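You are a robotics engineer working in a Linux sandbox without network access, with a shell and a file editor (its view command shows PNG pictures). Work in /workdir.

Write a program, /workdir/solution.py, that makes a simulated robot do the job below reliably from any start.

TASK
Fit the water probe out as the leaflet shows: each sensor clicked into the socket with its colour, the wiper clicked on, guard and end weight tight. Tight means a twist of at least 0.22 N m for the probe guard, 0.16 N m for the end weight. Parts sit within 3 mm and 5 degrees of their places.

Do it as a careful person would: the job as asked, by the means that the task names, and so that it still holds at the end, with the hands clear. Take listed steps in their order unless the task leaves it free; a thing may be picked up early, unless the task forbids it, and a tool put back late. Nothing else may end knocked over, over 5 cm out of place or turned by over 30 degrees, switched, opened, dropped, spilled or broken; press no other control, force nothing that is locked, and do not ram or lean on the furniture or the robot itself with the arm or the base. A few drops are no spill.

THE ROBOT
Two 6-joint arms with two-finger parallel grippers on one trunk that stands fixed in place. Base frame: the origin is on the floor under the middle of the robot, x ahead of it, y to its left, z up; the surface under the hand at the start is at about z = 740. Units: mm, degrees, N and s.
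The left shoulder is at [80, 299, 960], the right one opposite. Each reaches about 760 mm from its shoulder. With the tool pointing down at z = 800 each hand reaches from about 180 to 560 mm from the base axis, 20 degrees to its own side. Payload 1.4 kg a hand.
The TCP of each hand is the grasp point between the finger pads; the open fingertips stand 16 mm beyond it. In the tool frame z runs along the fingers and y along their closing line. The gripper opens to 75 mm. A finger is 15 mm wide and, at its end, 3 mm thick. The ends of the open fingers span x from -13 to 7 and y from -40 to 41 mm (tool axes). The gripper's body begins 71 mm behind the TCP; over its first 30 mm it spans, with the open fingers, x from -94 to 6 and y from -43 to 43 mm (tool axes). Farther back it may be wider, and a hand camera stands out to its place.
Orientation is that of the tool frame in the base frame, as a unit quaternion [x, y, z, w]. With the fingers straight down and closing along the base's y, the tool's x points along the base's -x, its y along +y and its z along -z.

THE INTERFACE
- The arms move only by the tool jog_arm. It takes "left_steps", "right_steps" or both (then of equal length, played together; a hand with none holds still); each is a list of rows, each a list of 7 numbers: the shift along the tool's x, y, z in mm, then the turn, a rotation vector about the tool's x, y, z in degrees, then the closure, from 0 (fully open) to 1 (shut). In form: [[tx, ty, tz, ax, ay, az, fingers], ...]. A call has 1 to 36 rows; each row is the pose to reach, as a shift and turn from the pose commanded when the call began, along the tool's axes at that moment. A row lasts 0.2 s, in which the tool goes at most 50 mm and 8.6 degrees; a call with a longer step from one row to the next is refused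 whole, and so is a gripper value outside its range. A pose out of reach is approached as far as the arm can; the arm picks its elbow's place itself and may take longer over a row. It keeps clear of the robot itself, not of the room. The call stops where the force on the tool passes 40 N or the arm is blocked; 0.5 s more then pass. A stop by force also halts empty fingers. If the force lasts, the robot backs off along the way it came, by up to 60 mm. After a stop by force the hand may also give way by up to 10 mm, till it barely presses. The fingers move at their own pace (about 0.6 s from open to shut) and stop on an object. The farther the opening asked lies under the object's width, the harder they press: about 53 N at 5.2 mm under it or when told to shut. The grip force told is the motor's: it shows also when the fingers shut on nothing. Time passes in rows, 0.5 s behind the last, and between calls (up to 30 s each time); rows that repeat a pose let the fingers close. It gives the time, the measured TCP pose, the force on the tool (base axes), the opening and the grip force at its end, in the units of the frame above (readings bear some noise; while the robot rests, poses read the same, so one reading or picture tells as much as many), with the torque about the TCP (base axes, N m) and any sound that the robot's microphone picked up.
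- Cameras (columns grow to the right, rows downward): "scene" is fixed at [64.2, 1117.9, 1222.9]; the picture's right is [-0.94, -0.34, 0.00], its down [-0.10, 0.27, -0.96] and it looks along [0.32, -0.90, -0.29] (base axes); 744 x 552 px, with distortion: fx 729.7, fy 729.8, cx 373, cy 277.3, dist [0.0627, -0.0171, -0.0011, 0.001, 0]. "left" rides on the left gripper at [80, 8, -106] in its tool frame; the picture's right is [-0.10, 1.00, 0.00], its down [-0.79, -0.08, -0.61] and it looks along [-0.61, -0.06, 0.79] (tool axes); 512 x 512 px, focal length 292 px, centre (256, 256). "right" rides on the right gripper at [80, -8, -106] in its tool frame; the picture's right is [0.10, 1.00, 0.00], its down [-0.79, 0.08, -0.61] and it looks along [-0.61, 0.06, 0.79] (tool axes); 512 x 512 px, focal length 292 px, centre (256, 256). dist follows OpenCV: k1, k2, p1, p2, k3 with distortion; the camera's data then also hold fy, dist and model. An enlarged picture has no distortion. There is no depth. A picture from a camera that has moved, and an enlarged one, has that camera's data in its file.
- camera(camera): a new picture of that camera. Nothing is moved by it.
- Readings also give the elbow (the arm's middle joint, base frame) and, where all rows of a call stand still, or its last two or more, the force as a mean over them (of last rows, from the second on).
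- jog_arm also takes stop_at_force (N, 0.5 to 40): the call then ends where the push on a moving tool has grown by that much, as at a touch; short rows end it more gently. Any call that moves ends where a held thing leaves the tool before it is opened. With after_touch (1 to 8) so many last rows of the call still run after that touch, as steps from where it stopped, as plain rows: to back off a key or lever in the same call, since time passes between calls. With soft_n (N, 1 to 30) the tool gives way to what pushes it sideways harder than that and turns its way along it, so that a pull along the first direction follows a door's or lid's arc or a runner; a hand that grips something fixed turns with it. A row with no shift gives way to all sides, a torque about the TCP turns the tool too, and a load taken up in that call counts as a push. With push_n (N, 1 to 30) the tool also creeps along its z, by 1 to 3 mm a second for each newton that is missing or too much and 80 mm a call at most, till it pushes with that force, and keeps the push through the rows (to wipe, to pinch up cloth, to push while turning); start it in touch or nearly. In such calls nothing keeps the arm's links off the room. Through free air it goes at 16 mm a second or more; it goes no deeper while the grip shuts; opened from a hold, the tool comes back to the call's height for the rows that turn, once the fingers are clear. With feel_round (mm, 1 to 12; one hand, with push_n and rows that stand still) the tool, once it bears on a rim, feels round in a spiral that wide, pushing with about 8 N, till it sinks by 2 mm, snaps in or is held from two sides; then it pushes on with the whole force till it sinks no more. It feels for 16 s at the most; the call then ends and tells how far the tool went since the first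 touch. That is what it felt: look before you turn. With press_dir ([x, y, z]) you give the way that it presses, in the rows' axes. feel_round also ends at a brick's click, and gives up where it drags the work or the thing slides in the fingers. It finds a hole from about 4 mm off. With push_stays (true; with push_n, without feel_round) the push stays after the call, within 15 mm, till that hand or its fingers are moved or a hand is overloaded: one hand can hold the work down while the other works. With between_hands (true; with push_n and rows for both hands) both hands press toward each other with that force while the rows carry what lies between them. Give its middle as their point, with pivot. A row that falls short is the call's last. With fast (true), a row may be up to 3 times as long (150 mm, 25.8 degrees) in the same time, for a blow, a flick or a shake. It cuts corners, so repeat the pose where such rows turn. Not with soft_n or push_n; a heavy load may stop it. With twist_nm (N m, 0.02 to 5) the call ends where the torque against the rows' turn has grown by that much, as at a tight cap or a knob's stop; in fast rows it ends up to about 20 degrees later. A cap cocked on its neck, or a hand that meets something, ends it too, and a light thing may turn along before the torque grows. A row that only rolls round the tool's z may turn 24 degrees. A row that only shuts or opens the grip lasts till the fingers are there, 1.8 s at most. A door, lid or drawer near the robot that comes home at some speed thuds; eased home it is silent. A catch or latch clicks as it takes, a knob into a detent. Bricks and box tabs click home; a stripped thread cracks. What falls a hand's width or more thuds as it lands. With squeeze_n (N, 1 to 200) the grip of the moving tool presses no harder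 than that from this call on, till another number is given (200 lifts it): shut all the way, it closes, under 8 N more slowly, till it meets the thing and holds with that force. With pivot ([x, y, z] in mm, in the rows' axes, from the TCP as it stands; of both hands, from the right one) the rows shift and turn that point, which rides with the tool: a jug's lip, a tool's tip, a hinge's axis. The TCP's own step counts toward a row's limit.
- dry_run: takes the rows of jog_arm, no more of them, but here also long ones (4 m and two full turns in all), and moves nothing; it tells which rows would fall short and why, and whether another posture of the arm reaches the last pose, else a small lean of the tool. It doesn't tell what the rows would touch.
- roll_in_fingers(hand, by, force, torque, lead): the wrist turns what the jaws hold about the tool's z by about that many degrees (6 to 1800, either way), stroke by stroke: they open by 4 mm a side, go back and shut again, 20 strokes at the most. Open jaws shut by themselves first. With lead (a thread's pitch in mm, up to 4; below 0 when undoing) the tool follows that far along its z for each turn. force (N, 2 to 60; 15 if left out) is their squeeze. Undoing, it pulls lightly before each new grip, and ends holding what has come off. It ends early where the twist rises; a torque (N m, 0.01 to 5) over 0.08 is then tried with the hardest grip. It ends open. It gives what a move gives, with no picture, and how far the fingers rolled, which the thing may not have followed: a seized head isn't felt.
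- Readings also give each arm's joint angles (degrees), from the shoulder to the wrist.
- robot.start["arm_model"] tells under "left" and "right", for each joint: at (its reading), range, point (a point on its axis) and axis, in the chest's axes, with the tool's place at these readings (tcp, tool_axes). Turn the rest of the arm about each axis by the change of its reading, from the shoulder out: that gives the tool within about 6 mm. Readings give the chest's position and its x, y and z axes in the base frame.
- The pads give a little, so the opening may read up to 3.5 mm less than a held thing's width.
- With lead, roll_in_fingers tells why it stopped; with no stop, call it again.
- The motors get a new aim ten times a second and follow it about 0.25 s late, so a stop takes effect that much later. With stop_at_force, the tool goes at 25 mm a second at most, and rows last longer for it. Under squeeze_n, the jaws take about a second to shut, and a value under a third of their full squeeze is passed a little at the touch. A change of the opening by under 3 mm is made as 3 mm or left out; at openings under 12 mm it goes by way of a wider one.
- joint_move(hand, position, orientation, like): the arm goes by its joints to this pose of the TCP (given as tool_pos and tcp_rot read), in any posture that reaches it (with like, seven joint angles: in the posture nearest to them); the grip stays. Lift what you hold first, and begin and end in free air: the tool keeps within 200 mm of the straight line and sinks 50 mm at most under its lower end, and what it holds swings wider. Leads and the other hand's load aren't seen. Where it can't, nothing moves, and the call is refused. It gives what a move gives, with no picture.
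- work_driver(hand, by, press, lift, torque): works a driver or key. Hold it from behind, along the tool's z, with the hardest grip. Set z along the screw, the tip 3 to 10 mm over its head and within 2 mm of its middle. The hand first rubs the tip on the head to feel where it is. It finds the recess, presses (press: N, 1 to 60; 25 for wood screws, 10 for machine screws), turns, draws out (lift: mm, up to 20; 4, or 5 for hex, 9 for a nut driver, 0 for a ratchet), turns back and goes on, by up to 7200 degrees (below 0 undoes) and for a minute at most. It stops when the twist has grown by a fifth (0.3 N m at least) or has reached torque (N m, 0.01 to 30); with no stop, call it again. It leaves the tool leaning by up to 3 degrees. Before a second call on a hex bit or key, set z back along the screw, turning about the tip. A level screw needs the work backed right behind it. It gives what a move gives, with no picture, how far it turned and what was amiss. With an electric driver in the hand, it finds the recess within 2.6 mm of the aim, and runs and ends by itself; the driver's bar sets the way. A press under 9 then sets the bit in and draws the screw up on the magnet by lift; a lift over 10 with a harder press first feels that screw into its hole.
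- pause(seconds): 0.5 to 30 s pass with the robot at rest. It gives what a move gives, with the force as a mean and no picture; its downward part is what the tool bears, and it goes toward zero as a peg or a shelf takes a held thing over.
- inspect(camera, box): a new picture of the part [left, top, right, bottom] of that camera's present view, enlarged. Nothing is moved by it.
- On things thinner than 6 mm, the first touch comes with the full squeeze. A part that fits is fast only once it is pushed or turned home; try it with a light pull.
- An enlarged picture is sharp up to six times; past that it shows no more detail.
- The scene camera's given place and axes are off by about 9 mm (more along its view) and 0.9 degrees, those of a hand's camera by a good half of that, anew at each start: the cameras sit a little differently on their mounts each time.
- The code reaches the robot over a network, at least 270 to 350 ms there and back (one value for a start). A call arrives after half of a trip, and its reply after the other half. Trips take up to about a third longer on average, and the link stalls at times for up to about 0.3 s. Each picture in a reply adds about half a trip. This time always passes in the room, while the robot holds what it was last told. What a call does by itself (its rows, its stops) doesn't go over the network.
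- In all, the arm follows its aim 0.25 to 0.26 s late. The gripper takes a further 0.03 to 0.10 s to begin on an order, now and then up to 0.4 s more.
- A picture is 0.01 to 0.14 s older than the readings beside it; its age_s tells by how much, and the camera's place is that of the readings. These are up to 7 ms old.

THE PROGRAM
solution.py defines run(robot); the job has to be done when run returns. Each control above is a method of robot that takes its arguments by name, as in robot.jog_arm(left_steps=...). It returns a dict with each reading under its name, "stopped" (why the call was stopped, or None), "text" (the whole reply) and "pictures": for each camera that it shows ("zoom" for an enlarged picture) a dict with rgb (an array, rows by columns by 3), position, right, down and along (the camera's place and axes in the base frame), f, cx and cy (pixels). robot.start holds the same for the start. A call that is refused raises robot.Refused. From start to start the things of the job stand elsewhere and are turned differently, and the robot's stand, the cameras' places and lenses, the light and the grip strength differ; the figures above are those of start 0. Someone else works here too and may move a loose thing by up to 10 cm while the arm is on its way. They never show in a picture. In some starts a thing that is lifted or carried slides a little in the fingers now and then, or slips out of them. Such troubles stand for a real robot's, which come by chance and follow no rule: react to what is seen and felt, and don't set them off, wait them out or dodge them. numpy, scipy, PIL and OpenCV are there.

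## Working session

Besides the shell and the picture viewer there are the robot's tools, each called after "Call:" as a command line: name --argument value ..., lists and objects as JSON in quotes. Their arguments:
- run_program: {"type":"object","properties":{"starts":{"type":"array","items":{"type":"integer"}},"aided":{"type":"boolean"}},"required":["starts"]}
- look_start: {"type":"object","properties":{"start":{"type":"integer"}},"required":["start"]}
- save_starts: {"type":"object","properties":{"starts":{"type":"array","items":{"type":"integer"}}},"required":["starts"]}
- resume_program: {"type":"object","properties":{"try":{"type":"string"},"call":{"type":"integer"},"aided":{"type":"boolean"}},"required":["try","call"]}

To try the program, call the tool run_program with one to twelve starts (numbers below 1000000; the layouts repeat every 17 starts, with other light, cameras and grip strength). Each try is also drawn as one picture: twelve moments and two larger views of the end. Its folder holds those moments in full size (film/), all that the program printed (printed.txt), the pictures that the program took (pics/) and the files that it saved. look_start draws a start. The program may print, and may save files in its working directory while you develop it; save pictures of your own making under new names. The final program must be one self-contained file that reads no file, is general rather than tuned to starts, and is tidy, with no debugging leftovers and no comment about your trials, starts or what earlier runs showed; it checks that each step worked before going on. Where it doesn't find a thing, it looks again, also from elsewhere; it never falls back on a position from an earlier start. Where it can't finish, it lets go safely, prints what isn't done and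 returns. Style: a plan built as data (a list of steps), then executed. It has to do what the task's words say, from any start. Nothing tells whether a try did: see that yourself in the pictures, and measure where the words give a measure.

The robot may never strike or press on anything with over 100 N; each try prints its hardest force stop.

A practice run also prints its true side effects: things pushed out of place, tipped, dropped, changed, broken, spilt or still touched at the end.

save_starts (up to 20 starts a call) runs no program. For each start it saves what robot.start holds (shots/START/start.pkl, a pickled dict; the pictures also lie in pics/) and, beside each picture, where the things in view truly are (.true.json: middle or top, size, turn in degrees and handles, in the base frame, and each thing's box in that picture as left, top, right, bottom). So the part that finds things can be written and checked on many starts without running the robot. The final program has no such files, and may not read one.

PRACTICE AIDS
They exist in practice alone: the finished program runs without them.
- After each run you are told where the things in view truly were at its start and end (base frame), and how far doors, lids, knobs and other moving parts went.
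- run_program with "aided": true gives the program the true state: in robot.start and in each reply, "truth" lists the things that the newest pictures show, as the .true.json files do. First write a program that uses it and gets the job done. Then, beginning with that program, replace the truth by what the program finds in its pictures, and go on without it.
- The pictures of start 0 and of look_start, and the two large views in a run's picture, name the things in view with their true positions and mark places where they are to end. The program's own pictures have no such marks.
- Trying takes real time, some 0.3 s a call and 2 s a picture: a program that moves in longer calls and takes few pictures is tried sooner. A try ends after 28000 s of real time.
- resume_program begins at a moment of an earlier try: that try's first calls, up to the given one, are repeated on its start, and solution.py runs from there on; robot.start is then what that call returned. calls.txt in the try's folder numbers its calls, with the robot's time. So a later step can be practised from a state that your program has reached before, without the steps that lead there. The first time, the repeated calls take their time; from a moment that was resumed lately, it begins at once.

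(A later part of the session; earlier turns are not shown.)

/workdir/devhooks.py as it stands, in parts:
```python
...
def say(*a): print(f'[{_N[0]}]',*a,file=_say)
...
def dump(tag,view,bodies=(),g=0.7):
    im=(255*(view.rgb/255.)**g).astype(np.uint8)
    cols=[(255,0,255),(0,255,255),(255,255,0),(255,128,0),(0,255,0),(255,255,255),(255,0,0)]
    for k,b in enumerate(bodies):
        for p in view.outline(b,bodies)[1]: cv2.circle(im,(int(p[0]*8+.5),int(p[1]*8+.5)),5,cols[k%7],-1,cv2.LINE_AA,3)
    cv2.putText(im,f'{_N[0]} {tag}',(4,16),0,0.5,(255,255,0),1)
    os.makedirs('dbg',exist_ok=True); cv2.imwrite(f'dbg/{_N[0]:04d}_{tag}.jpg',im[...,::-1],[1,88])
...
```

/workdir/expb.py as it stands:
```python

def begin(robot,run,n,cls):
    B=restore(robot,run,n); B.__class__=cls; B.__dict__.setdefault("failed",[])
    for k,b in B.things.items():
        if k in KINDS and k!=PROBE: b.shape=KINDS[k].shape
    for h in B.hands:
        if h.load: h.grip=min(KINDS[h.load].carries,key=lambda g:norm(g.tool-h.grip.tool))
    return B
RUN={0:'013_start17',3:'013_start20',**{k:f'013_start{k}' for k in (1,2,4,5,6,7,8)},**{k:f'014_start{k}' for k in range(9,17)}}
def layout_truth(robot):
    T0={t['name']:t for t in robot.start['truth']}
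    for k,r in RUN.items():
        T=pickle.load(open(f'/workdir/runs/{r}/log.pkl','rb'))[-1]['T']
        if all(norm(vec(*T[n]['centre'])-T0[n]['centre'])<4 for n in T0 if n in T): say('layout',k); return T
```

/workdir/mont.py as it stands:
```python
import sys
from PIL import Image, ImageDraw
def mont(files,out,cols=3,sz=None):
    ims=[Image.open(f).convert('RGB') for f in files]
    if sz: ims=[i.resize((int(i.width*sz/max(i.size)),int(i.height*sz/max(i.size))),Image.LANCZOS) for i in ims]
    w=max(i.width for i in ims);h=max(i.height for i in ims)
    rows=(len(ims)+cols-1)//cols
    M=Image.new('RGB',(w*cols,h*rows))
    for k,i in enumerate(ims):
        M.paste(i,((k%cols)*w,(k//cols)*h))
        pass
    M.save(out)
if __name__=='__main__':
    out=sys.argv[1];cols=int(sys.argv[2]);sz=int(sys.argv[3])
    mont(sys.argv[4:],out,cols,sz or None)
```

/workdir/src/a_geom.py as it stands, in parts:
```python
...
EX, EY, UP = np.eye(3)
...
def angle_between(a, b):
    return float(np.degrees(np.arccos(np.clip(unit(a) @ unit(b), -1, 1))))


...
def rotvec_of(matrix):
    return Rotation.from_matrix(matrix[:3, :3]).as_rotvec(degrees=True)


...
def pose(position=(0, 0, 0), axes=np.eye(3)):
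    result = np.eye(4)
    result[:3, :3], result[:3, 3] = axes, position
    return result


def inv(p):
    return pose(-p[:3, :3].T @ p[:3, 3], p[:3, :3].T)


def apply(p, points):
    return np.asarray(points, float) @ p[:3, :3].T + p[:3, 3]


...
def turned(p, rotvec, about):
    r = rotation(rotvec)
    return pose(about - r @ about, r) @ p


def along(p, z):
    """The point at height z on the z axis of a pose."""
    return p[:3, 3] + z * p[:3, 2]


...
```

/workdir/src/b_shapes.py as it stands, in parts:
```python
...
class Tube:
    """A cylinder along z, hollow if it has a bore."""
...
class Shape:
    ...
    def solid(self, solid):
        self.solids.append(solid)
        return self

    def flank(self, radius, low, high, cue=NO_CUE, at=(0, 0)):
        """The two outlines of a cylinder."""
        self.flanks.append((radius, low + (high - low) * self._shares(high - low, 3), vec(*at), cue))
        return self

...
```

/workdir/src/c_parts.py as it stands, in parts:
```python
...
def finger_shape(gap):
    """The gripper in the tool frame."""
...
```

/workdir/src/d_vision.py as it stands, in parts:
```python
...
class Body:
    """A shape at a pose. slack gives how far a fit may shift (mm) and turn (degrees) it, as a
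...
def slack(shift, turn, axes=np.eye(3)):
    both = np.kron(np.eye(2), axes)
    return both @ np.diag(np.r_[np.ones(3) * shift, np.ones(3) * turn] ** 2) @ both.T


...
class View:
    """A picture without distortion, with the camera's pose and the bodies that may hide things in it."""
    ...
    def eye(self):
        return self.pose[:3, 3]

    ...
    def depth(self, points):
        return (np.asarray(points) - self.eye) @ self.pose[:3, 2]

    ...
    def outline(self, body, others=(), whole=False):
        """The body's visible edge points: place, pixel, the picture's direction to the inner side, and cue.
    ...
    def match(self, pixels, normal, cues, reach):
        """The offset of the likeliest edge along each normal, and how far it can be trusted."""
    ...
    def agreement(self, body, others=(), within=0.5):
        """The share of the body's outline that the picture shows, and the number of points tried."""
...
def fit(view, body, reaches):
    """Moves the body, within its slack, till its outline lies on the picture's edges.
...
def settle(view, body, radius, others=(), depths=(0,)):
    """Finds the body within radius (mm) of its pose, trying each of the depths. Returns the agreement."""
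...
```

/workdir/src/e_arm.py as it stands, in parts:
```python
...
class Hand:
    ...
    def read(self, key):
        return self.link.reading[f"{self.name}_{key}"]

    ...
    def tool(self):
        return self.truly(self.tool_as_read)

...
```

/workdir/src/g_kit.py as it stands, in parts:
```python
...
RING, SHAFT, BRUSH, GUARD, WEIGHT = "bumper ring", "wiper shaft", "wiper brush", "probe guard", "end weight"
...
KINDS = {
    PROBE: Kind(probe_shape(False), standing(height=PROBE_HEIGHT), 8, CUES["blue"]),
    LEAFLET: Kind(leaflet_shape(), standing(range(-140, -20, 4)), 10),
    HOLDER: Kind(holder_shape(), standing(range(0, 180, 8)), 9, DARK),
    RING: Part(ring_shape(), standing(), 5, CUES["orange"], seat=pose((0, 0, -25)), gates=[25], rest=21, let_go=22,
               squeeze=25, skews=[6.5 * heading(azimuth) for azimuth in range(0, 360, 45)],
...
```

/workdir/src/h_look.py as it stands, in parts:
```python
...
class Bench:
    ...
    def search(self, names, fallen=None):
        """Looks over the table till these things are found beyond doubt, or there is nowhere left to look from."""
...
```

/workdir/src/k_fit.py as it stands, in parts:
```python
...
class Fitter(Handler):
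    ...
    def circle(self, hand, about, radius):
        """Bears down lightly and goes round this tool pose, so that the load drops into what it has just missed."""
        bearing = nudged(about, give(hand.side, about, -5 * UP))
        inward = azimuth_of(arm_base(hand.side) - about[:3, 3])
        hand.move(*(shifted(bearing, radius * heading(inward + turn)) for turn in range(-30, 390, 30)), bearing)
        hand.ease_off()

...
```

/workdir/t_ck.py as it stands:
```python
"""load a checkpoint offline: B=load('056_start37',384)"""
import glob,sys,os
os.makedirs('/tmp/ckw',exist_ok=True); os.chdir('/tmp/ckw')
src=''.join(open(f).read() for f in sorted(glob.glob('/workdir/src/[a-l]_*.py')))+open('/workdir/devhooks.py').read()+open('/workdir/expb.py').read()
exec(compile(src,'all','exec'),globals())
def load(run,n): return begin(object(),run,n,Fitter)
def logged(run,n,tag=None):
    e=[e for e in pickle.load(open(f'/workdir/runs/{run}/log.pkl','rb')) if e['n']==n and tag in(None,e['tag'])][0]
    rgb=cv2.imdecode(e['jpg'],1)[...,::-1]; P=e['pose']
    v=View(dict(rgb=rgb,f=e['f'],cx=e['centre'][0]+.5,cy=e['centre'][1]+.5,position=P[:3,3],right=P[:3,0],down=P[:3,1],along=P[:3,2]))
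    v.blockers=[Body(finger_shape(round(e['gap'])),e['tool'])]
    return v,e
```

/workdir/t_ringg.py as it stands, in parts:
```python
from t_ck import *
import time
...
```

```bash
cd /workdir && cat > t_sw.py <<'EOF'
from t_ck import *
run='065_start75'; L=[e for e in pickle.load(open(f'/workdir/runs/{run}/log.pkl','rb')) if e['tag']=='load' and e['name']==GUARD]
shape=KINDS[GUARD].shape; held0=KINDS[GUARD].carries[4].tool; held0=inv(held0)
os.system('rm -rf /tmp/ckw/dbg')
for e in [e for e in L if e['n'] in (425,428,431,434,439,452)]:
    v,e=logged(run,e['n'],'load'); tool=e['tool']; pinch=along(tool,9); out=[]
    for angle in range(-70,71,10):
        seen=Body(shape,turned(tool@held0,angle*tool[:3,1],pinch)); lever=np.eye(6)
        lever[:3, 3:] = np.radians(np.cross(np.eye(3), seen.pose[:3, 3] - pinch).T)
        seen.slack = lever @ slack((4, 0.3, 4), (0.8, 3, 0.8), tool[:3, :3]) @ lever.T
        s=settle(v,seen,12); n=v.agreement(seen)[1]
        out.append((s,n,angle,seen))
    T=e['T']['probe guard']; print(e['n'],T['tilt'],T['centre'])
    for s,n,a,b in sorted(out,key=lambda o:-o[0]*o[1])[:5]:
        print('   ',round(s,2),n,a,rotvec_of(inv(tool)@b.pose@inv(held0)),'tilt',round(angle_between(b.pose[:3,2],UP)),along(b.pose,66), 'pinch',apply(inv(b.pose),pinch))
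    import __main__; _N[0]=e['n']; dump('sw',v,[max(out,key=lambda o:o[0]*o[1])[3]])
EOF
sed -i 's/^from t_ck import \*/exec(open("\/workdir\/t_ck.py").read())/' t_sw.py; python3 t_sw.py && python3 mont.py tmp/m.png 3 420 /tmp/ckw/dbg/*
```

```text
425 104 [595.0, -264.0, 785.0]
    0.48 437 40 [ 0.05 39.75 -0.26] tilt 130 [ 595.5  -273.65  774.06] pinch [ 0.24 -1.93 15.9 ]
    0.5 404 20 [-0.26 21.08  0.11] tilt 111 [ 596.88 -269.42  789.65] pinch [-0.07  1.38 20.01]
    0.44 425 30 [ 0.04 29.25  1.15] tilt 119 [ 601.   -271.01  783.38] pinch [ 0.05  3.49 17.45]
    0.43 355 10 [-0.21 10.83  0.69] tilt 101 [ 592.2  -269.3   797.63] pinch [ 0.12 -1.93 23.43]
    0.45 327 0 [ 0.14  4.29 -0.58] tilt 95 [ 591.2  -267.43  800.69] pinch [-1.31 -1.68 22.33]
428 16 [532.0, 28.0, 1023.0]
    0.47 441 40 [-0.31 40.13 -1.05] tilt 41 [ 543.12   33.23 1017.84] pinch [ 0.94 -2.07 16.88]
    0.51 405 20 [ 0.04 20.76  0.53] tilt 22 [ 534.26   21.82 1022.96] pinch [-0.68  0.89 19.71]
    0.47 427 30 [ 0.19 29.19  0.23] tilt 30 [ 539.99   26.72 1019.99] pinch [-1.86  0.36 18.93]
    0.56 360 10 [ 0.01 11.35 -0.33] tilt 12 [ 529.09   17.73 1022.48] pinch [-1.91  1.97 22.31]
    0.46 410 50 [ 0.4  48.38  0.57] tilt 49 [ 551.13   33.15 1010.58] pinch [-1.8   1.08 17.38]
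431 10 [522.0, 19.0, 1019.0]
    0.55 406 20 [ 0.05 20.62  0.66] tilt 16 [ 526.1    13.85 1019.15] pinch [-1.31  0.45 18.5 ]
    0.53 415 30 [ 0.24 31.38  1.05] tilt 27 [ 529.92   14.13 1020.86] pinch [ 5.38  2.05 16.07]
    0.45 440 40 [-0.28 40.5  -0.64] tilt 36 [ 537.54   25.81 1014.59] pinch [-0.88 -1.83 15.04]
    0.43 403 50 [ 0.23 49.49  0.36] tilt 45 [ 543.2    25.17 1006.49] pinch [-1.69  0.86 18.29]
    0.5 340 10 [ 0.02  8.81 -0.26] tilt 4 [ 515.26   10.21 1017.76] pinch [-0.14 -1.95 21.92]
434 41 [539.0, 29.0, 1002.0]
    0.53 415 30 [ 0.32 31.31  1.14] tilt 57 [ 547.69   26.94 1005.46] pinch [ 4.82  1.72 14.14]
    0.52 406 20 [-0.07 21.21  0.65] tilt 47 [ 540.77   23.96 1004.53] pinch [-0.    0.68 20.18]
    0.42 437 40 [-0.1  40.25 -0.79] tilt 66 [548.43  33.53 992.25] pinch [-0.97 -1.77 16.76]
    0.43 400 50 [ 0.27 50.55  0.37] tilt 77 [551.79  31.29 982.39] pinch [-2.15  0.82 18.27]
    0.5 331 0 [ 0.22  5.13 -0.08] tilt 31 [ 531.39   20.87 1009.53] pinch [-1.99 -1.5  22.57]
439 58 [549.0, 38.0, 983.0]
    0.49 415 30 [ 0.24 31.5   0.92] tilt 75 [554.58  34.48 985.75] pinch [ 5.59  1.97 16.47]
    0.53 357 10 [-0.23 11.06  1.24] tilt 55 [546.27  28.   991.67] pinch [-1.15  2.36 22.83]
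    0.46 406 20 [ 0.04 21.06  0.82] tilt 65 [549.41  32.79 987.08] pinch [-0.04  0.5  20.43]
    0.45 417 40 [ 0.15 40.01  0.27] tilt 84 [555.46  43.   988.07] pinch [14.68 -3.86 12.  ]
    0.49 327 0 [ 0.27  4.25 -0.53] tilt 48 [541.22  30.95 995.49] pinch [-1.74 -1.55 22.48]
452 67 [555.0, 43.0, 968.0]
    0.54 402 20 [-0.06 19.19 -0.28] tilt 72 [556.67  39.01 970.71] pinch [-2.84  1.95 19.14]
    0.43 418 30 [ 0.04 31.03  0.77] tilt 84 [559.65  39.06 968.97] pinch [ 4.81  2.76 17.27]
    0.49 335 10 [0.01 8.3  0.09] tilt 61 [548.45  37.67 980.55] pinch [ 0.61 -1.95 22.2 ]
    0.39 402 50 [ 0.15 50.08  0.91] tilt 103 [557.99  39.33 946.24] pinch [-1.99  1.23 17.73]
    0.37 397 40 [-0.1  38.11 -0.6 ] tilt 91 [567.16  45.04 971.53] pinch [13.43  3.57  8.74]
```

View /workdir/tmp/m.png

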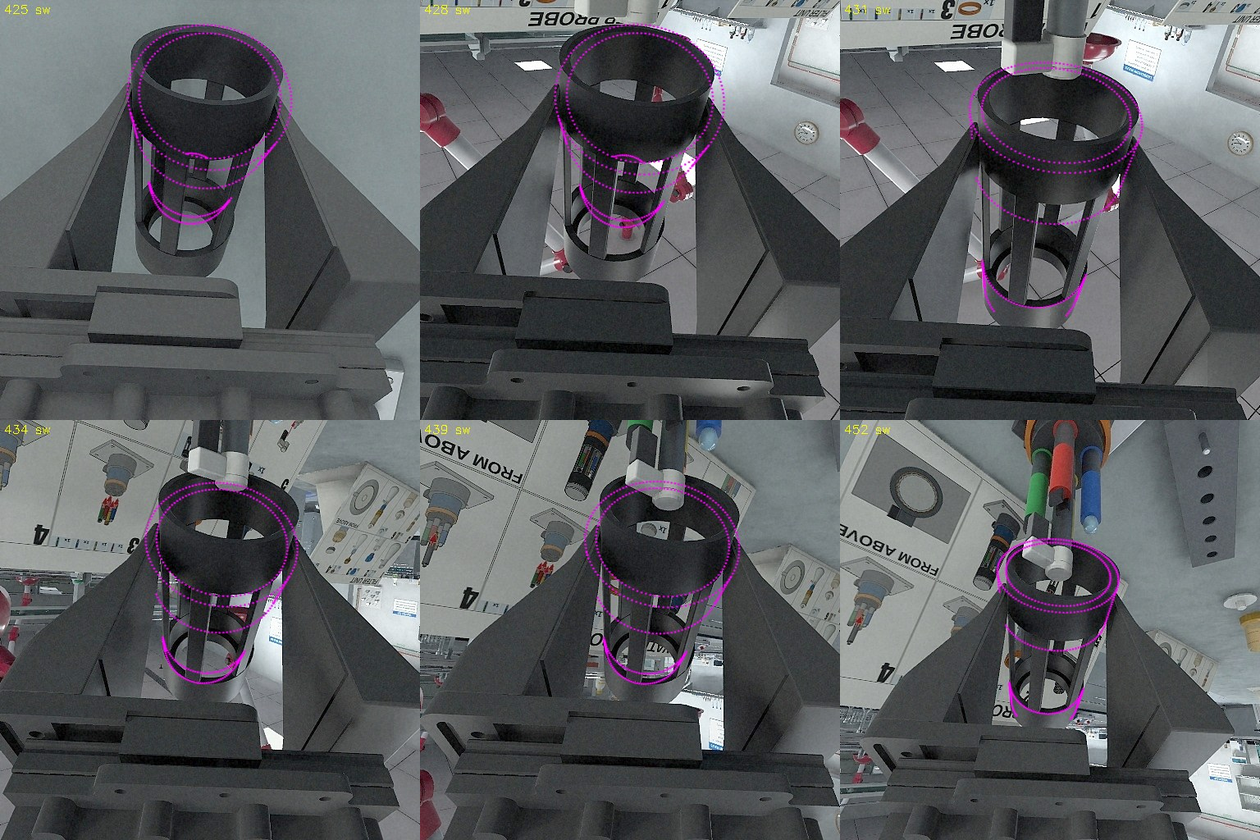

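```bash
cd /workdir && cat > t_sw2.py <<'EOF'
exec(open("/workdir/t_ck.py").read())
def show(v,b,out):
    im=(255*(v.rgb/255.)**0.55).astype(np.uint8); im=cv2.resize(im,None,fx=1.4,fy=1.4,interpolation=cv2.INTER_CUBIC)
    points,pixels,normal,cues=v.outline(b); reach=max(1.2,0.5*v.f/np.median(v.depth(points)))
    off,trust=v.match(pixels,normal,cues,1.5*reach); ok=(abs(off)<reach)&(trust>0.2)
    for p,o,t in zip(pixels,ok,trust): cv2.circle(im,(int((p[0]+.5)*1.4*8),int((p[1]+.5)*1.4*8)),9,((0,255,0) if t>0.6 else (255,255,0)) if o else (255,0,0),-1,cv2.LINE_AA,3)
    cv2.imwrite(out,im[...,::-1]); print(reach,ok.mean())
if __name__=='__main__':
  for k,run in enumerate(['065_start68','065_start73']):
    L=[e for e in pickle.load(open(f'/workdir/runs/{run}/log.pkl','rb')) if e['tag']=='load' and e['name']==GUARD]
    e=L[0 if k==0 else 3]; v,e=logged(run,e['n'],'load'); show(v,Body(KINDS[GUARD].shape,e['poses'][0]),f'/workdir/tmp/g{k}.png')
EOF
python3 t_sw2.py && python3 mont.py tmp/m.png 2 0 tmp/g0.png tmp/g1.png
```

```text
2.165138828298005 0.569023569023569
1.38912473210279 0.6169491525423729
```

View /workdir/tmp/m.png

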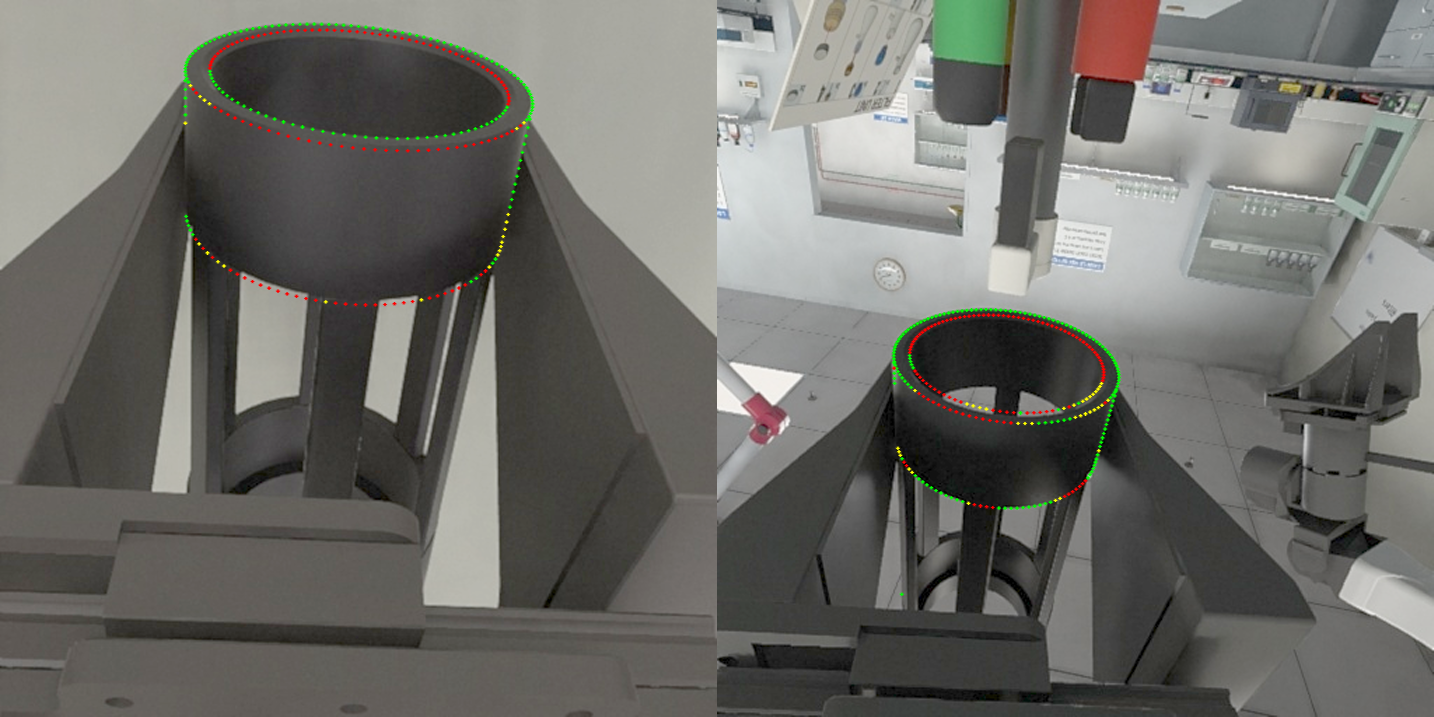

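```bash
cd /workdir && for d in runs/0[4-6][0-9]_*; do [ -f $d/say.txt ] || continue; grep -q "slipped out" $d/say.txt || continue; n=$(grep -n "TROUBLE.*slipped out" $d/say.txt | head -1 | cut -d: -f1); echo "== ${d#runs/}"; sed -n "$((n-4)),${n}p" $d/say.txt | sed -E 's/ err .*gap/ gap/' | cut -c1-110; done 2>/dev/null | tail -62
```

```text
== 051_start24
[472]   l t766.0 [ 376.32 -179.71  770.14] n2 gap 54.9/51.1  
[473]   l t768.0 [ 380.76 -183.5   809.15] n5 gap 54.9/50.7  
[474] load end weight 0.94 [-0.27  0.25 -0.56] [-0.1  -0.27  0.1 ]
[475]   l t771.6 [440.81 -96.85 960.96] n15 gap 0.0/36.4  heard: thud | stopped in row 8 (left hand): the held
[475] TROUBLE the end weight slipped out of the fingers ('T', 336, -136, 740, -89, 0)
== 052_start18
[405]   r t606.7 [ 303.58 -299.66  771.82] n2 gap 57.2/59.9 {'squeeze_n': 200} 
[405] gripped 57.2 [ 0.05 -0.84 -0.01]
[406]   r t608.0 [ 303.14 -299.64  782.24] n2 gap 57.2/59.1  
[407]   r t610.2 [ 303.56 -298.91  814.93] n4 gap 0.0/41.6  stopped in row 4 (right hand): the held thing left
[407] TROUBLE the probe guard slipped out of the fingers ('T', 327, -277, 729, -24, 90)
== 065_start65
[549]   l t877.4 [319.14 220.79 765.17] n2 gap 55.1/51.9 {'squeeze_n': 200} 
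[549] gripped 55.1 [ 0.9   0.31 -0.25]
[550]   l t878.6 [317.14 222.1  774.01] n2 gap 55.1/52.2  
[551]   l t880.9 [320.79 218.78 808.64] n4 gap 0.0/37.7  stopped in row 4 (left hand): the held thing left the
[551] TROUBLE the end weight slipped out of the fingers ('T', 307, 216, 740, 51, 0)
== 065_start72
[506]   r t813.2 [638.96 -12.72 767.86] n2 gap 54.8/59.2  
[507]   r t814.9 [638.14 -12.54 801.  ] n4 gap 54.8/58.8  
[508] load end weight 0.92 [-0.04 -0.01 -0.27] [ 0.01 -0.21 -0.01]
[509]   r t817.7 [641.94 -12.13 937.39] n13 gap 0.0/45.3  heard: thud | stopped in row 5 (right hand): the hel
[509] TROUBLE the end weight slipped out of the fingers ('T', 654, -66, 740, 22, 0)
```

```bash
cd /workdir && cat > st_press.py <<'EOF'
import glob,re,sys
import numpy as np
for d in sorted(sum((glob.glob(f'/workdir/runs/{p}_*') for p in sys.argv[1:]),[])):
    if d.endswith('064_start65'): continue
    for part in open(d+'/say.txt').read().split('] STEP ')[1:]:
        ev=[]
        for l in part.split('\n'):
            m=re.search(r'\] press (\d+) .*(True|False)$',l)
            if m:
                if ev and ev[-1][0]=='P' and m.group(1)!='4': ev.pop()
                ev.append(f"P{m.group(1)}{'*' if m.group(2)=='True' else ''}")
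            m=re.search(r'\] rel \[([^\]]*)\]',l)
            if m:
                r=[float(x) for x in m.group(1).split()]; s=f"(a{np.hypot(*r[:2]):.1f} h{r[2]:.1f} t{np.hypot(*r[3:]):.0f})"
                if ev and ev[-1][0]=='(': ev.pop()
                ev.append(s)
            if '] pull' in l: ev.append('pull'+l.split()[2])
            if 'passed its limit' in l: ev.append('STOP')
        if sum(e[0]=='P' for e in ev)>1 or 'STOP' in ev or any(e.startswith('pull') for e in ev): print(d[14:],part[:12],' '.join(ev))
EOF
python3 st_press.py 057 058 062 064 065
```

```text
057_start40 blue sensor  (a0.4 h9.9 t0) P4 (a1.1 h0.7 t1) P12*
058_start46 yellow senso (a1.1 h9.5 t0) P8 (a1.5 h0.6 t1) P16*
062_start47 green sensor (a0.2 h1.6 t0) P12 (a0.7 h0.7 t1) pull3.83 P12*
062_start48 wiper brush  (a1.1 h5.6 t1) P4 (a1.4 h2.5 t1) P16 (a2.5 h1.5 t2) pull7.55 P4 (a2.8 h1.0 t2) P12*
062_start52 green sensor (a0.2 h0.4 t2) P12 (a0.6 h0.5 t2) pull3.58 P16*
062_start54 wiper brush  (a0.8 h1.4 t1) P20 (a0.7 h0.1 t1) pull0.1
064_start66 blue sensor  (a0.7 h9.4 t1) P4 (a1.1 h0.7 t1) P12*
065_start57 yellow senso (a0.5 h9.8 t0) P4 (a0.9 h0.9 t1) P16*
065_start71 wiper shaft  (a1.1 h1.1 t0) P20 (a0.4 h0.1 t1) pull0.1
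065_start73 red sensor 4 (a0.9 h2.0 t0) P24 STOP
065_start74 green sensor (a0.6 h9.5 t0) P4 (a1.8 h0.4 t1) P16*
065_start75 blue sensor  (a1.6 h9.7 t2) P4 (a0.8 h4.6 t7) P24 STOP (a0.4 h4.5 t7) P20 STOP (a0.4 h4.6 t7) P20 STOP (a0.4 h4.7 t7) P20 STOP (a0.1 h4.9 t7)
065_start75 probe guard  (a16.4 h77.0 t2) STOP (a36.2 h94.1 t15) STOP STOP (a33.7 h87.4 t6) STOP (a32.8 h88.0 t7) STOP (a31.6 h89.2 t8) STOP (a31.9 h88.3 t8) STOP (a31.3 h88.2 t7) STOP (a30.6 h88.1 t6) STOP (a29.7 h89.0 t6) STOP STOP (a8.4 h103.7 t6)
```

```bash
cd /workdir && f() { awk "/STEP $2/{f=1} f" runs/$1/say.txt | awk '/\] press 8 /{g=1} g' | awk '/CHECKPOINT/{exit} 1' | grep -E "press|pull|heard|gauge|rel |limit" | sed -E 's/ n[0-9]+ err .*F\[/ F[/' | cut -c1-200; }; f 062_start54 "wiper brush"; echo; f 065_start71 "wiper shaft"; echo; f 065_start73 "red sensor"
```

```text
[329] press 8 [-1.5  -0.83 -1.37] true [ 0.33  0.06 -0.24] [ 2.9 -5.3  9.7] False
[331] press 12 [-1.29 -0.52 -3.13] true [ 0.5   0.01 -0.28] [ 1.3 -2.6 13.2] False
[333] press 16 [-2.   -0.64 -4.04] true [ 0.43 -0.03 -0.48] [ 0.9 -2.3 17.6] False
[335] press 20 [-2.39  0.45 -5.47] true [ 0.16 -0.02 -1.45] [-0.8 -0.6 18.6] False
[337] rel [0.  0.7 0.1 0.1 0.6] ('T', 510, -47, 917, -89, 0)
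[340] pull 0.1 [-8.4  9.4 -8.8] ('T', 510, -47, 917, -89, 0)
[344] gauge wiper brush 0.96 [-0.05  0.12  0.24] [-0.   -0.04  1.99] ('T', 510, -47, 917, -89, 0)

[273] press 8 [ 0.18 -0.3  -2.23] true [ 0.35  0.26 -0.14] [-0.3  0.6 10.5] False
[275] press 12 [ 0.09 -0.21 -3.16] true [ 0.4   0.15 -0.23] [-0.3  0.8 13.5] False
[277] press 16 [ 0.18  0.64 -4.63] true [ 1.81  0.5  -0.32] [-4.  -3.1 15.6] False
[279] press 20 [-0.08  1.13 -5.88] true [ 1.72  0.3  -1.48] [-0.7 -1.2 19.5] False
[281] rel [ 0.1  0.4  0.1  0.1 -0.8] ('T', 510, -40, 838, -163, 0)
[284] pull 0.1 [-1.6 -1.7 -9.5] ('T', 510, -40, 838, -164, 0)
[288] gauge wiper shaft 0.97 [0.14 0.02 0.08] [-0.04 -0.05 -0.01] ('T', 510, -40, 838, -164, 0)

[190] press 8 [-0.6   0.2  -1.68] true [ 0.64 -0.   -0.3 ] [-8.3  4.2 13.4] False
[192] press 12 [-1.1  -0.   -2.79] true [ 0.74  0.08 -0.33] [-9.1  5.1 17.4] False
[194] press 16 [-1.38  0.7  -4.69] true [ 1.18  0.1  -0.61] [-6.7  2.7 21.4] False
[196] press 20 [ -2.86   1.5  -10.12] true [ 0.81  0.05 -0.38] [-9.6  3.9 23. ] False
[198] press 24 [ -4.53   2.2  -13.26] true [ 0.94  0.19 -0.47] [-10.7   5.5  27.5] False
[199]   l t303.1 [495.62  94.63 906.81] F[-13.0, 6.3, 17.4] T[-0.28, -0.38, 0.02] gap 10.6/58.7  heard: snap | stops so far: 1, the hardest at 40 N | stopped in row 6 (left hand): the force on the too
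[203] gauge red sensor 0.93 [ 0.08  0.2  -0.03] [ 0.03  0.26 -0.01] ('T', 498, 98, 838, -109, 0)
```

```bash
cd /workdir && cat > cal_guard2.py <<'EOF'
exec(open("/workdir/t_ck.py").read())
from scipy.optimize import minimize
data=[]
for d in sorted(glob.glob('/workdir/runs/06[25]*')):
    if d.endswith('75'): continue
    LL=[e for e in pickle.load(open(d+'/log.pkl','rb')) if e['name']==GUARD and e['tag'] in('load','look')]
    loads=[e for e in LL if e['tag']=='load']; looks=[e for e in LL if e['tag']=='look']
    for e in [loads[0],loads[-3],looks[-2]]:
        rgb=cv2.imdecode(e['jpg'],1)[...,::-1]; P=e['pose']
        v=View(dict(rgb=rgb,f=e['f'],cx=e['centre'][0]+.5,cy=e['centre'][1]+.5,position=P[:3,3],right=P[:3,0],down=P[:3,1],along=P[:3,2]))
        v.blockers=[Body(finger_shape(round(e['gap'])),e['tool'])]
        if v.agreement(Body(KINDS[GUARD].shape,e['poses'][0]))[0]>0.52: data.append([v,e['poses'][0],e['tag']])
print(len(data))
names='R r0 z0 rn zn bore zb h1 h2 rt zt bore2 L'.split()
def make(p):
    R,r0,z0,rn,zn,bore,zb,h1,h2,rt,zt,bore2,L=p
    s=Shape().solid(Tube(R-.02,1,h1-.3,bore=25)).solid(Tube(R-.6,0.3,100,bore=25)).solid(Tube(R-.02,h2+.3,L-1,bore=22)).solid(Tube(R-.6,100,L-.3,bore=22))
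    s.flank(R,1,25).flank(R,101,131)
    s.circle(r0,z0,facing=-1).circle(rn,zn,facing=1).circle(bore,zb).circle(R,h1).circle(R,h2).circle(rt,zt).circle(bore2,L)
    return s
def score(p,refit=True,keep=False):
    s=make(p); out=[]
    for d in data:
        b=Body(s,d[1],slack(1,1)); fit(d[0],b,(1,0.6,0.4))
        pts,px,n,c=d[0].outline(b); reach=max(1.2,0.5*d[0].f/np.median(d[0].depth(pts)))
        off,tr=d[0].match(px,n,c,2*reach); out.append(np.mean(tr*np.exp(-(off/reach)**2)))
        if keep: d[1]=b.pose; out[-1]=(out[-1],d[0].agreement(b)[0],d[2]=='load')
    return out if keep else np.mean(out)
p=np.array([28.87,28.87,0,28.87,0,25,0,26,100,28.87,132,22,132.]); best=score(p); print(best)
for step in (0.6,0.4,0.2):
    for k in range(len(p)):
        if names[k] in ('zb',): continue
        for sg in (-1,1):
            while True:
                q=p.copy(); q[k]+=sg*step; s=score(q)
                if s>best+2e-4: p,best=q,s
                else: break
    o=np.array(score(p,keep=True)); best=score(p)
    print(step,round(best,3),dict(zip(names,p.round(2).tolist())),'load',np.percentile(o[o[:,2]==1,1],[0,10,50]),'look',np.percentile(o[o[:,2]==0,1],[0,10,50]),flush=True)
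EOF
time python3 cal_guard2.py
```

```text
60
0.5822415154879474
numpy/_core/fromnumeric.py:3860: RuntimeWarning: Mean of empty slice.
  return _methods._mean(a, axis=axis, dtype=dtype,
numpy/_core/_methods.py:144: RuntimeWarning: invalid value encountered in scalar divide
  ret = ret.dtype.type(ret / rcount)
Traceback (most recent call last):
  File "/workdir/cal_guard2.py", line 35, in <module>
    q=p.copy(); q[k]+=sg*step; s=score(q)
                                 ~~~~~^^^
  File "/workdir/cal_guard2.py", line 26, in score
    off,tr=d[0].match(px,n,c,2*reach); out.append(np.mean(tr*np.exp(-(off/reach)**2)))
           ~~~~~~~~~~^^^^^^^^^^^^^^^^
  File "all", line 542, in match
  File "all", line 533, in contrast
  File "all", line 437, in sample
cv2.error: OpenCV(4.12.0) /io/opencv/modules/imgproc/src/imgwarp.cpp:1703: error: (-215:Assertion failed) !_map1.empty() in function 'remap'


real	0m8.863s
user	0m8.769s
sys	0m0.255s
```

```bash
cd /workdir && ls && wc -l src/* && cat src/j_handle.py
```

```text
__pycache__
cal_brush.py
cal_fing.py
cal_guard.py
cal_guard2.py
cal_holder.py
cal_plug.py
cal_probe.py
cal_w.py
calib.py
dev.py
devhooks.py
exp0.py
exp1.py
exp10.py
exp11.py
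exp12.py
exp13.py
exp14.py
exp15.py
exp16.py
exp17.py
exp18.py
exp19.py
exp2.py
exp20.py
exp21.py
exp22.py
exp23.py
exp24.py
exp25.py
exp26.py
exp27.py
exp3.py
exp30.py
exp31.py
exp4.py
exp5.py
exp6.py
exp7.py
exp8.py
exp9.py
exp_base.py
expb.py
expc.py
final.py
fix1.py
fix2.py
lib0.py
lint.py
mk.sh
mont.py
pics
runs
sh.sh
shots
solution.py
src
src_bak3
src_bak6
src_bak7
src_bak8
src_bak9
st_click.py
st_gload.py
st_lag.py
st_press.py
st_ring.py
start0
sub.py
sy.sh
t_ck.py
t_det.py
t_det2.py
t_g.py
t_gauge.py
t_kin.py
t_kin2.py
t_plan.py
t_ring.py
t_ringg.py
t_rod.py
t_search.py
t_sock.py
t_stiff.py
t_sw.py
t_sw2.py
t_sweep.py
t_tamp.py
t_w.py
tidy1.py
tidy2.py
tmp
verdict.py
  118 src/a_geom.py
  187 src/b_shapes.py
  113 src/c_parts.py
  254 src/d_vision.py
  250 src/e_arm.py
  105 src/f_room.py
  101 src/g_kit.py
  208 src/h_look.py
  114 src/i_plan.py
  154 src/j_handle.py
  330 src/k_fit.py
   52 src/l_main.py
 1986 total


# ------------------------------------------------------------------ picking up and putting down

TOUCH = 4.5


class Handler(Bench):
    """Picks parts up, carries them and lets them down."""

    def reach(self, hand, goal, within=0.8, tries=3):
        """A short move. What friction leaves undone is made up for by coming once more from the same side."""
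        run_up = shifted(goal, 8 * unit((hand.tool - goal)[:3, 3]))
        for again in range(tries):
            stopped = hand.go(run_up, run_up, goal, stride=8) if again else hand.go(goal, stride=10)
            say("reach", again, (hand.tool - goal)[:3, 3])  # DEV
            if stopped or norm(hand.tool[:3, 3] - goal[:3, 3]) < within:
                return

    def lower(self, hand, goal, step=5):
        """Takes the command straight down to the goal. Ends at a touch: the tool stays behind, or the force grows."""
        hand.aim, before = hand.tool, hand.force
        while hand.aim[2, 3] > goal[2, 3] + 0.1:
            drift = (goal - hand.tool)[:3, 3] * (1, 1, 0)
            drop = min(step, hand.aim[2, 3] - goal[2, 3])
            if hand.move(shifted(hand.aim, 0.4 * drift - drop * UP), stride=4):
                return
            if hand.tool[2, 3] > hand.aim[2, 3] + TOUCH or hand.force[2] > before[2] + 15:
                return hand.ease_off()

    def look_at(self, hand, name, radius):
        """Measures a thing anew within radius (mm) of its place. Returns whether it is there."""
        thing = self.things[name]
        view = hand.view(around(thing, radius / 2))
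        score, seen = self.measure(view, name, thing.pose, radius, 1.5, doubt=0.92 * (radius > 9), enough=0.28)
        note("look", view, [Body(thing.shape, seen)], hand, name, round(score, 2), seen[:3, 3], (seen - thing.pose)[:3, 3], rotvec_of(seen @ inv(thing.pose)), true_rel(name))  # DEV
        if score > 0.55:
            thing.pose = seen
        return score > 0.55

    def look_at_load(self, hand, view=None):
        """Measures how the load sits in the fingers, which it may have slid or swung in."""
        shape, tool = KINDS[hand.load].shape, hand.tool
        spin = slack(0, (0, 0, 0 if KINDS[hand.load].is_round else 3), hand.load_pose[:3, :3])
        pinch, best = along(tool, 9), (0, None)
        for radius, swings in ((3, [0]), (12, range(-30, 31, 10))):
            if view is None or radius > 3:
                view = hand.view(around(Body(shape, hand.load_pose), 2 * radius - 6))
                view.blockers += self.room.others()
            for angle in swings:
                seen = Body(shape, turned(hand.load_pose, angle * tool[:3, 1], pinch))
                lever = np.eye(6)
                lever[:3, 3:] = np.radians(np.cross(np.eye(3), seen.pose[:3, 3] - pinch).T)
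                seen.slack = lever @ slack((radius / 3, 0.3, radius / 3), (0.8, 3, 0.8), tool[:3, :3]) @ lever.T + spin
                best = max(best, (settle(view, seen, radius), seen), key=lambda trial: trial[0])
            note("load", view, [best[1] or seen], hand, hand.load, round(best[0], 2), (inv(tool) @ (best[1] or seen).pose - hand.held)[:3, 3], rotvec_of(inv(tool) @ (best[1] or seen).pose @ inv(hand.held)))  # DEV
            if best[0] > 0.5:
                hand.held = inv(tool) @ best[1].pose
                return

    def stand_off(self, choice, name, back, lift):
        """A pose back from the grip, with a free way to it, from which the camera sees the part well."""
        hand, thing = choice.hand, self.things[name]

        def merit(stand):
            way = self.room.ease(hand, line_of(choice.tool, stand, 10, 90), choice.grip.opening)
            lens = hand.lens(stand)
            seen = len(lens.outline(thing, self.room.others())[0]) / len(lens.outline(thing, whole=True)[0])
            return min(way.min(), 0) + min(way[-1], 15) / 15 + min(seen, 0.7) - (stand - choice.tool)[2, 3] / 300

        return max((backed(choice.tool, share * back, lift + more) for more in (0, 15, 40) for share in (1, 0.5, 0)),
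                   key=merit)

    def pick(self, name, choice):
        hand, grip, part = choice.hand, choice.grip, KINDS[name]
        hand.closure = 1 - grip.opening / 75
        for radius, back, lift in ((25, 45, 60), (6, 25, 15)):
            self.travel(hand, self.stand_off(choice, name, back, lift))
            if not self.look_at(hand, name, radius):
                self.miss(name)
                raise Trouble(f"the {name} is not where it was")
            choice = holding(self.room, hand, name, self.things[name].pose, grip, near=choice.tool)
            if choice.ease < -2.5:
                raise Trouble(f"the {name} cannot be reached")
        stand = hand.tool
        self.reach(hand, choice.tool)
        hand.set_gap(0, squeeze_n=part.squeeze)
        say("gripped", hand.gap, (inv(choice.tool) @ hand.tool)[:3, 3])  # DEV
        if hand.gap < 1.5:
            hand.set_gap(grip.opening, squeeze_n=200)
            hand.go(stand)
            raise Trouble(f"the fingers missed the {name}")
        miss = (inv(hand.tool) @ choice.tool)[:3, 3] * (1, 0, 1)
        hand.origin = self.miss(name)
        hand.held = shifted(inv(choice.tool) @ hand.origin, miss)
        hand.load, hand.grip, hand.width = name, grip, hand.gap
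        line = hand.tool
        for lift in (12, 42):
            hand.go(shifted(line, lift * UP), stride=10)
        self.look_at_load(hand)

    def let_go(self, hand, at, opening=None):
        """Opens the fingers, leaving the load at this pose, and takes them away."""
        self.things[hand.load], hand.load = Body(KINDS[hand.load].shape, at), None
        hand.set_gap(opening or hand.grip.opening, squeeze_n=200)
        self.withdraw(hand)

    def withdraw(self, hand):
        """Takes the open fingers away from what they are next to."""
        gap, tool = hand.gap, hand.tool
        aways = [backed(tool, back, lift) for back, lift in ((25, 20), (10, 30), (0, 30), (45, 5))]
        hand.go(max(aways, key=lambda away: self.room.ease(hand, line_of(tool, away, 10, 90), gap).round().sum()),
                stride=12)

    def put_down(self, hand, place):
        """Lets the load down on the table, in this pose."""
        goal = place @ inv(hand.held)
        self.travel(hand, shifted(goal, 40 * UP))
        self.look_at_load(hand)
        middle = KINDS[hand.load].middle
        level = levelled(hand.load_pose, middle)
        place = shifted(level, apply(place, middle) - apply(level, middle))
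        goal = place @ inv(hand.held)
        self.reach(hand, shifted(goal, 10 * UP))
        self.lower(hand, shifted(goal, -8 * UP), step=3)
        hand.ease_off()
        self.let_go(hand, place)

    def take(self, name):
        """Picks the part up so that it can be fitted, after setting it down more handily if need be."""
        for hand in self.hands:
            if hand.load == name:
                return hand
        seatings = {}
        for staged in range(3):
            at = self.things[name].pose
            choice = best_of(picks(self.room, self.hands, name, at, seatings), self.failed)
            if choice is None or choice.ease < HANDY and not staged and self.is_on_table(name):
                ways = stagings(self.room, self.hands, name, at, self.bare_table(), seatings)
                choice = best_of(itertools.islice(ways, 40), self.failed) or choice
            if choice is None:
                break
            say("choice", name, choice.hand.name, KINDS[name].carries.index(choice.grip), round(choice.ease), choice.goal is not None)  # DEV
            try:
                self.pick(name, choice)
            except Trouble:
                if name in self.things:
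                    self.failed.append((choice.hand, choice.grip))
                raise
            if choice.goal is None:
                return choice.hand
            self.put_down(choice.hand, choice.goal)
        self.miss(name)
        raise Trouble(f"neither hand can take the {name}")
```

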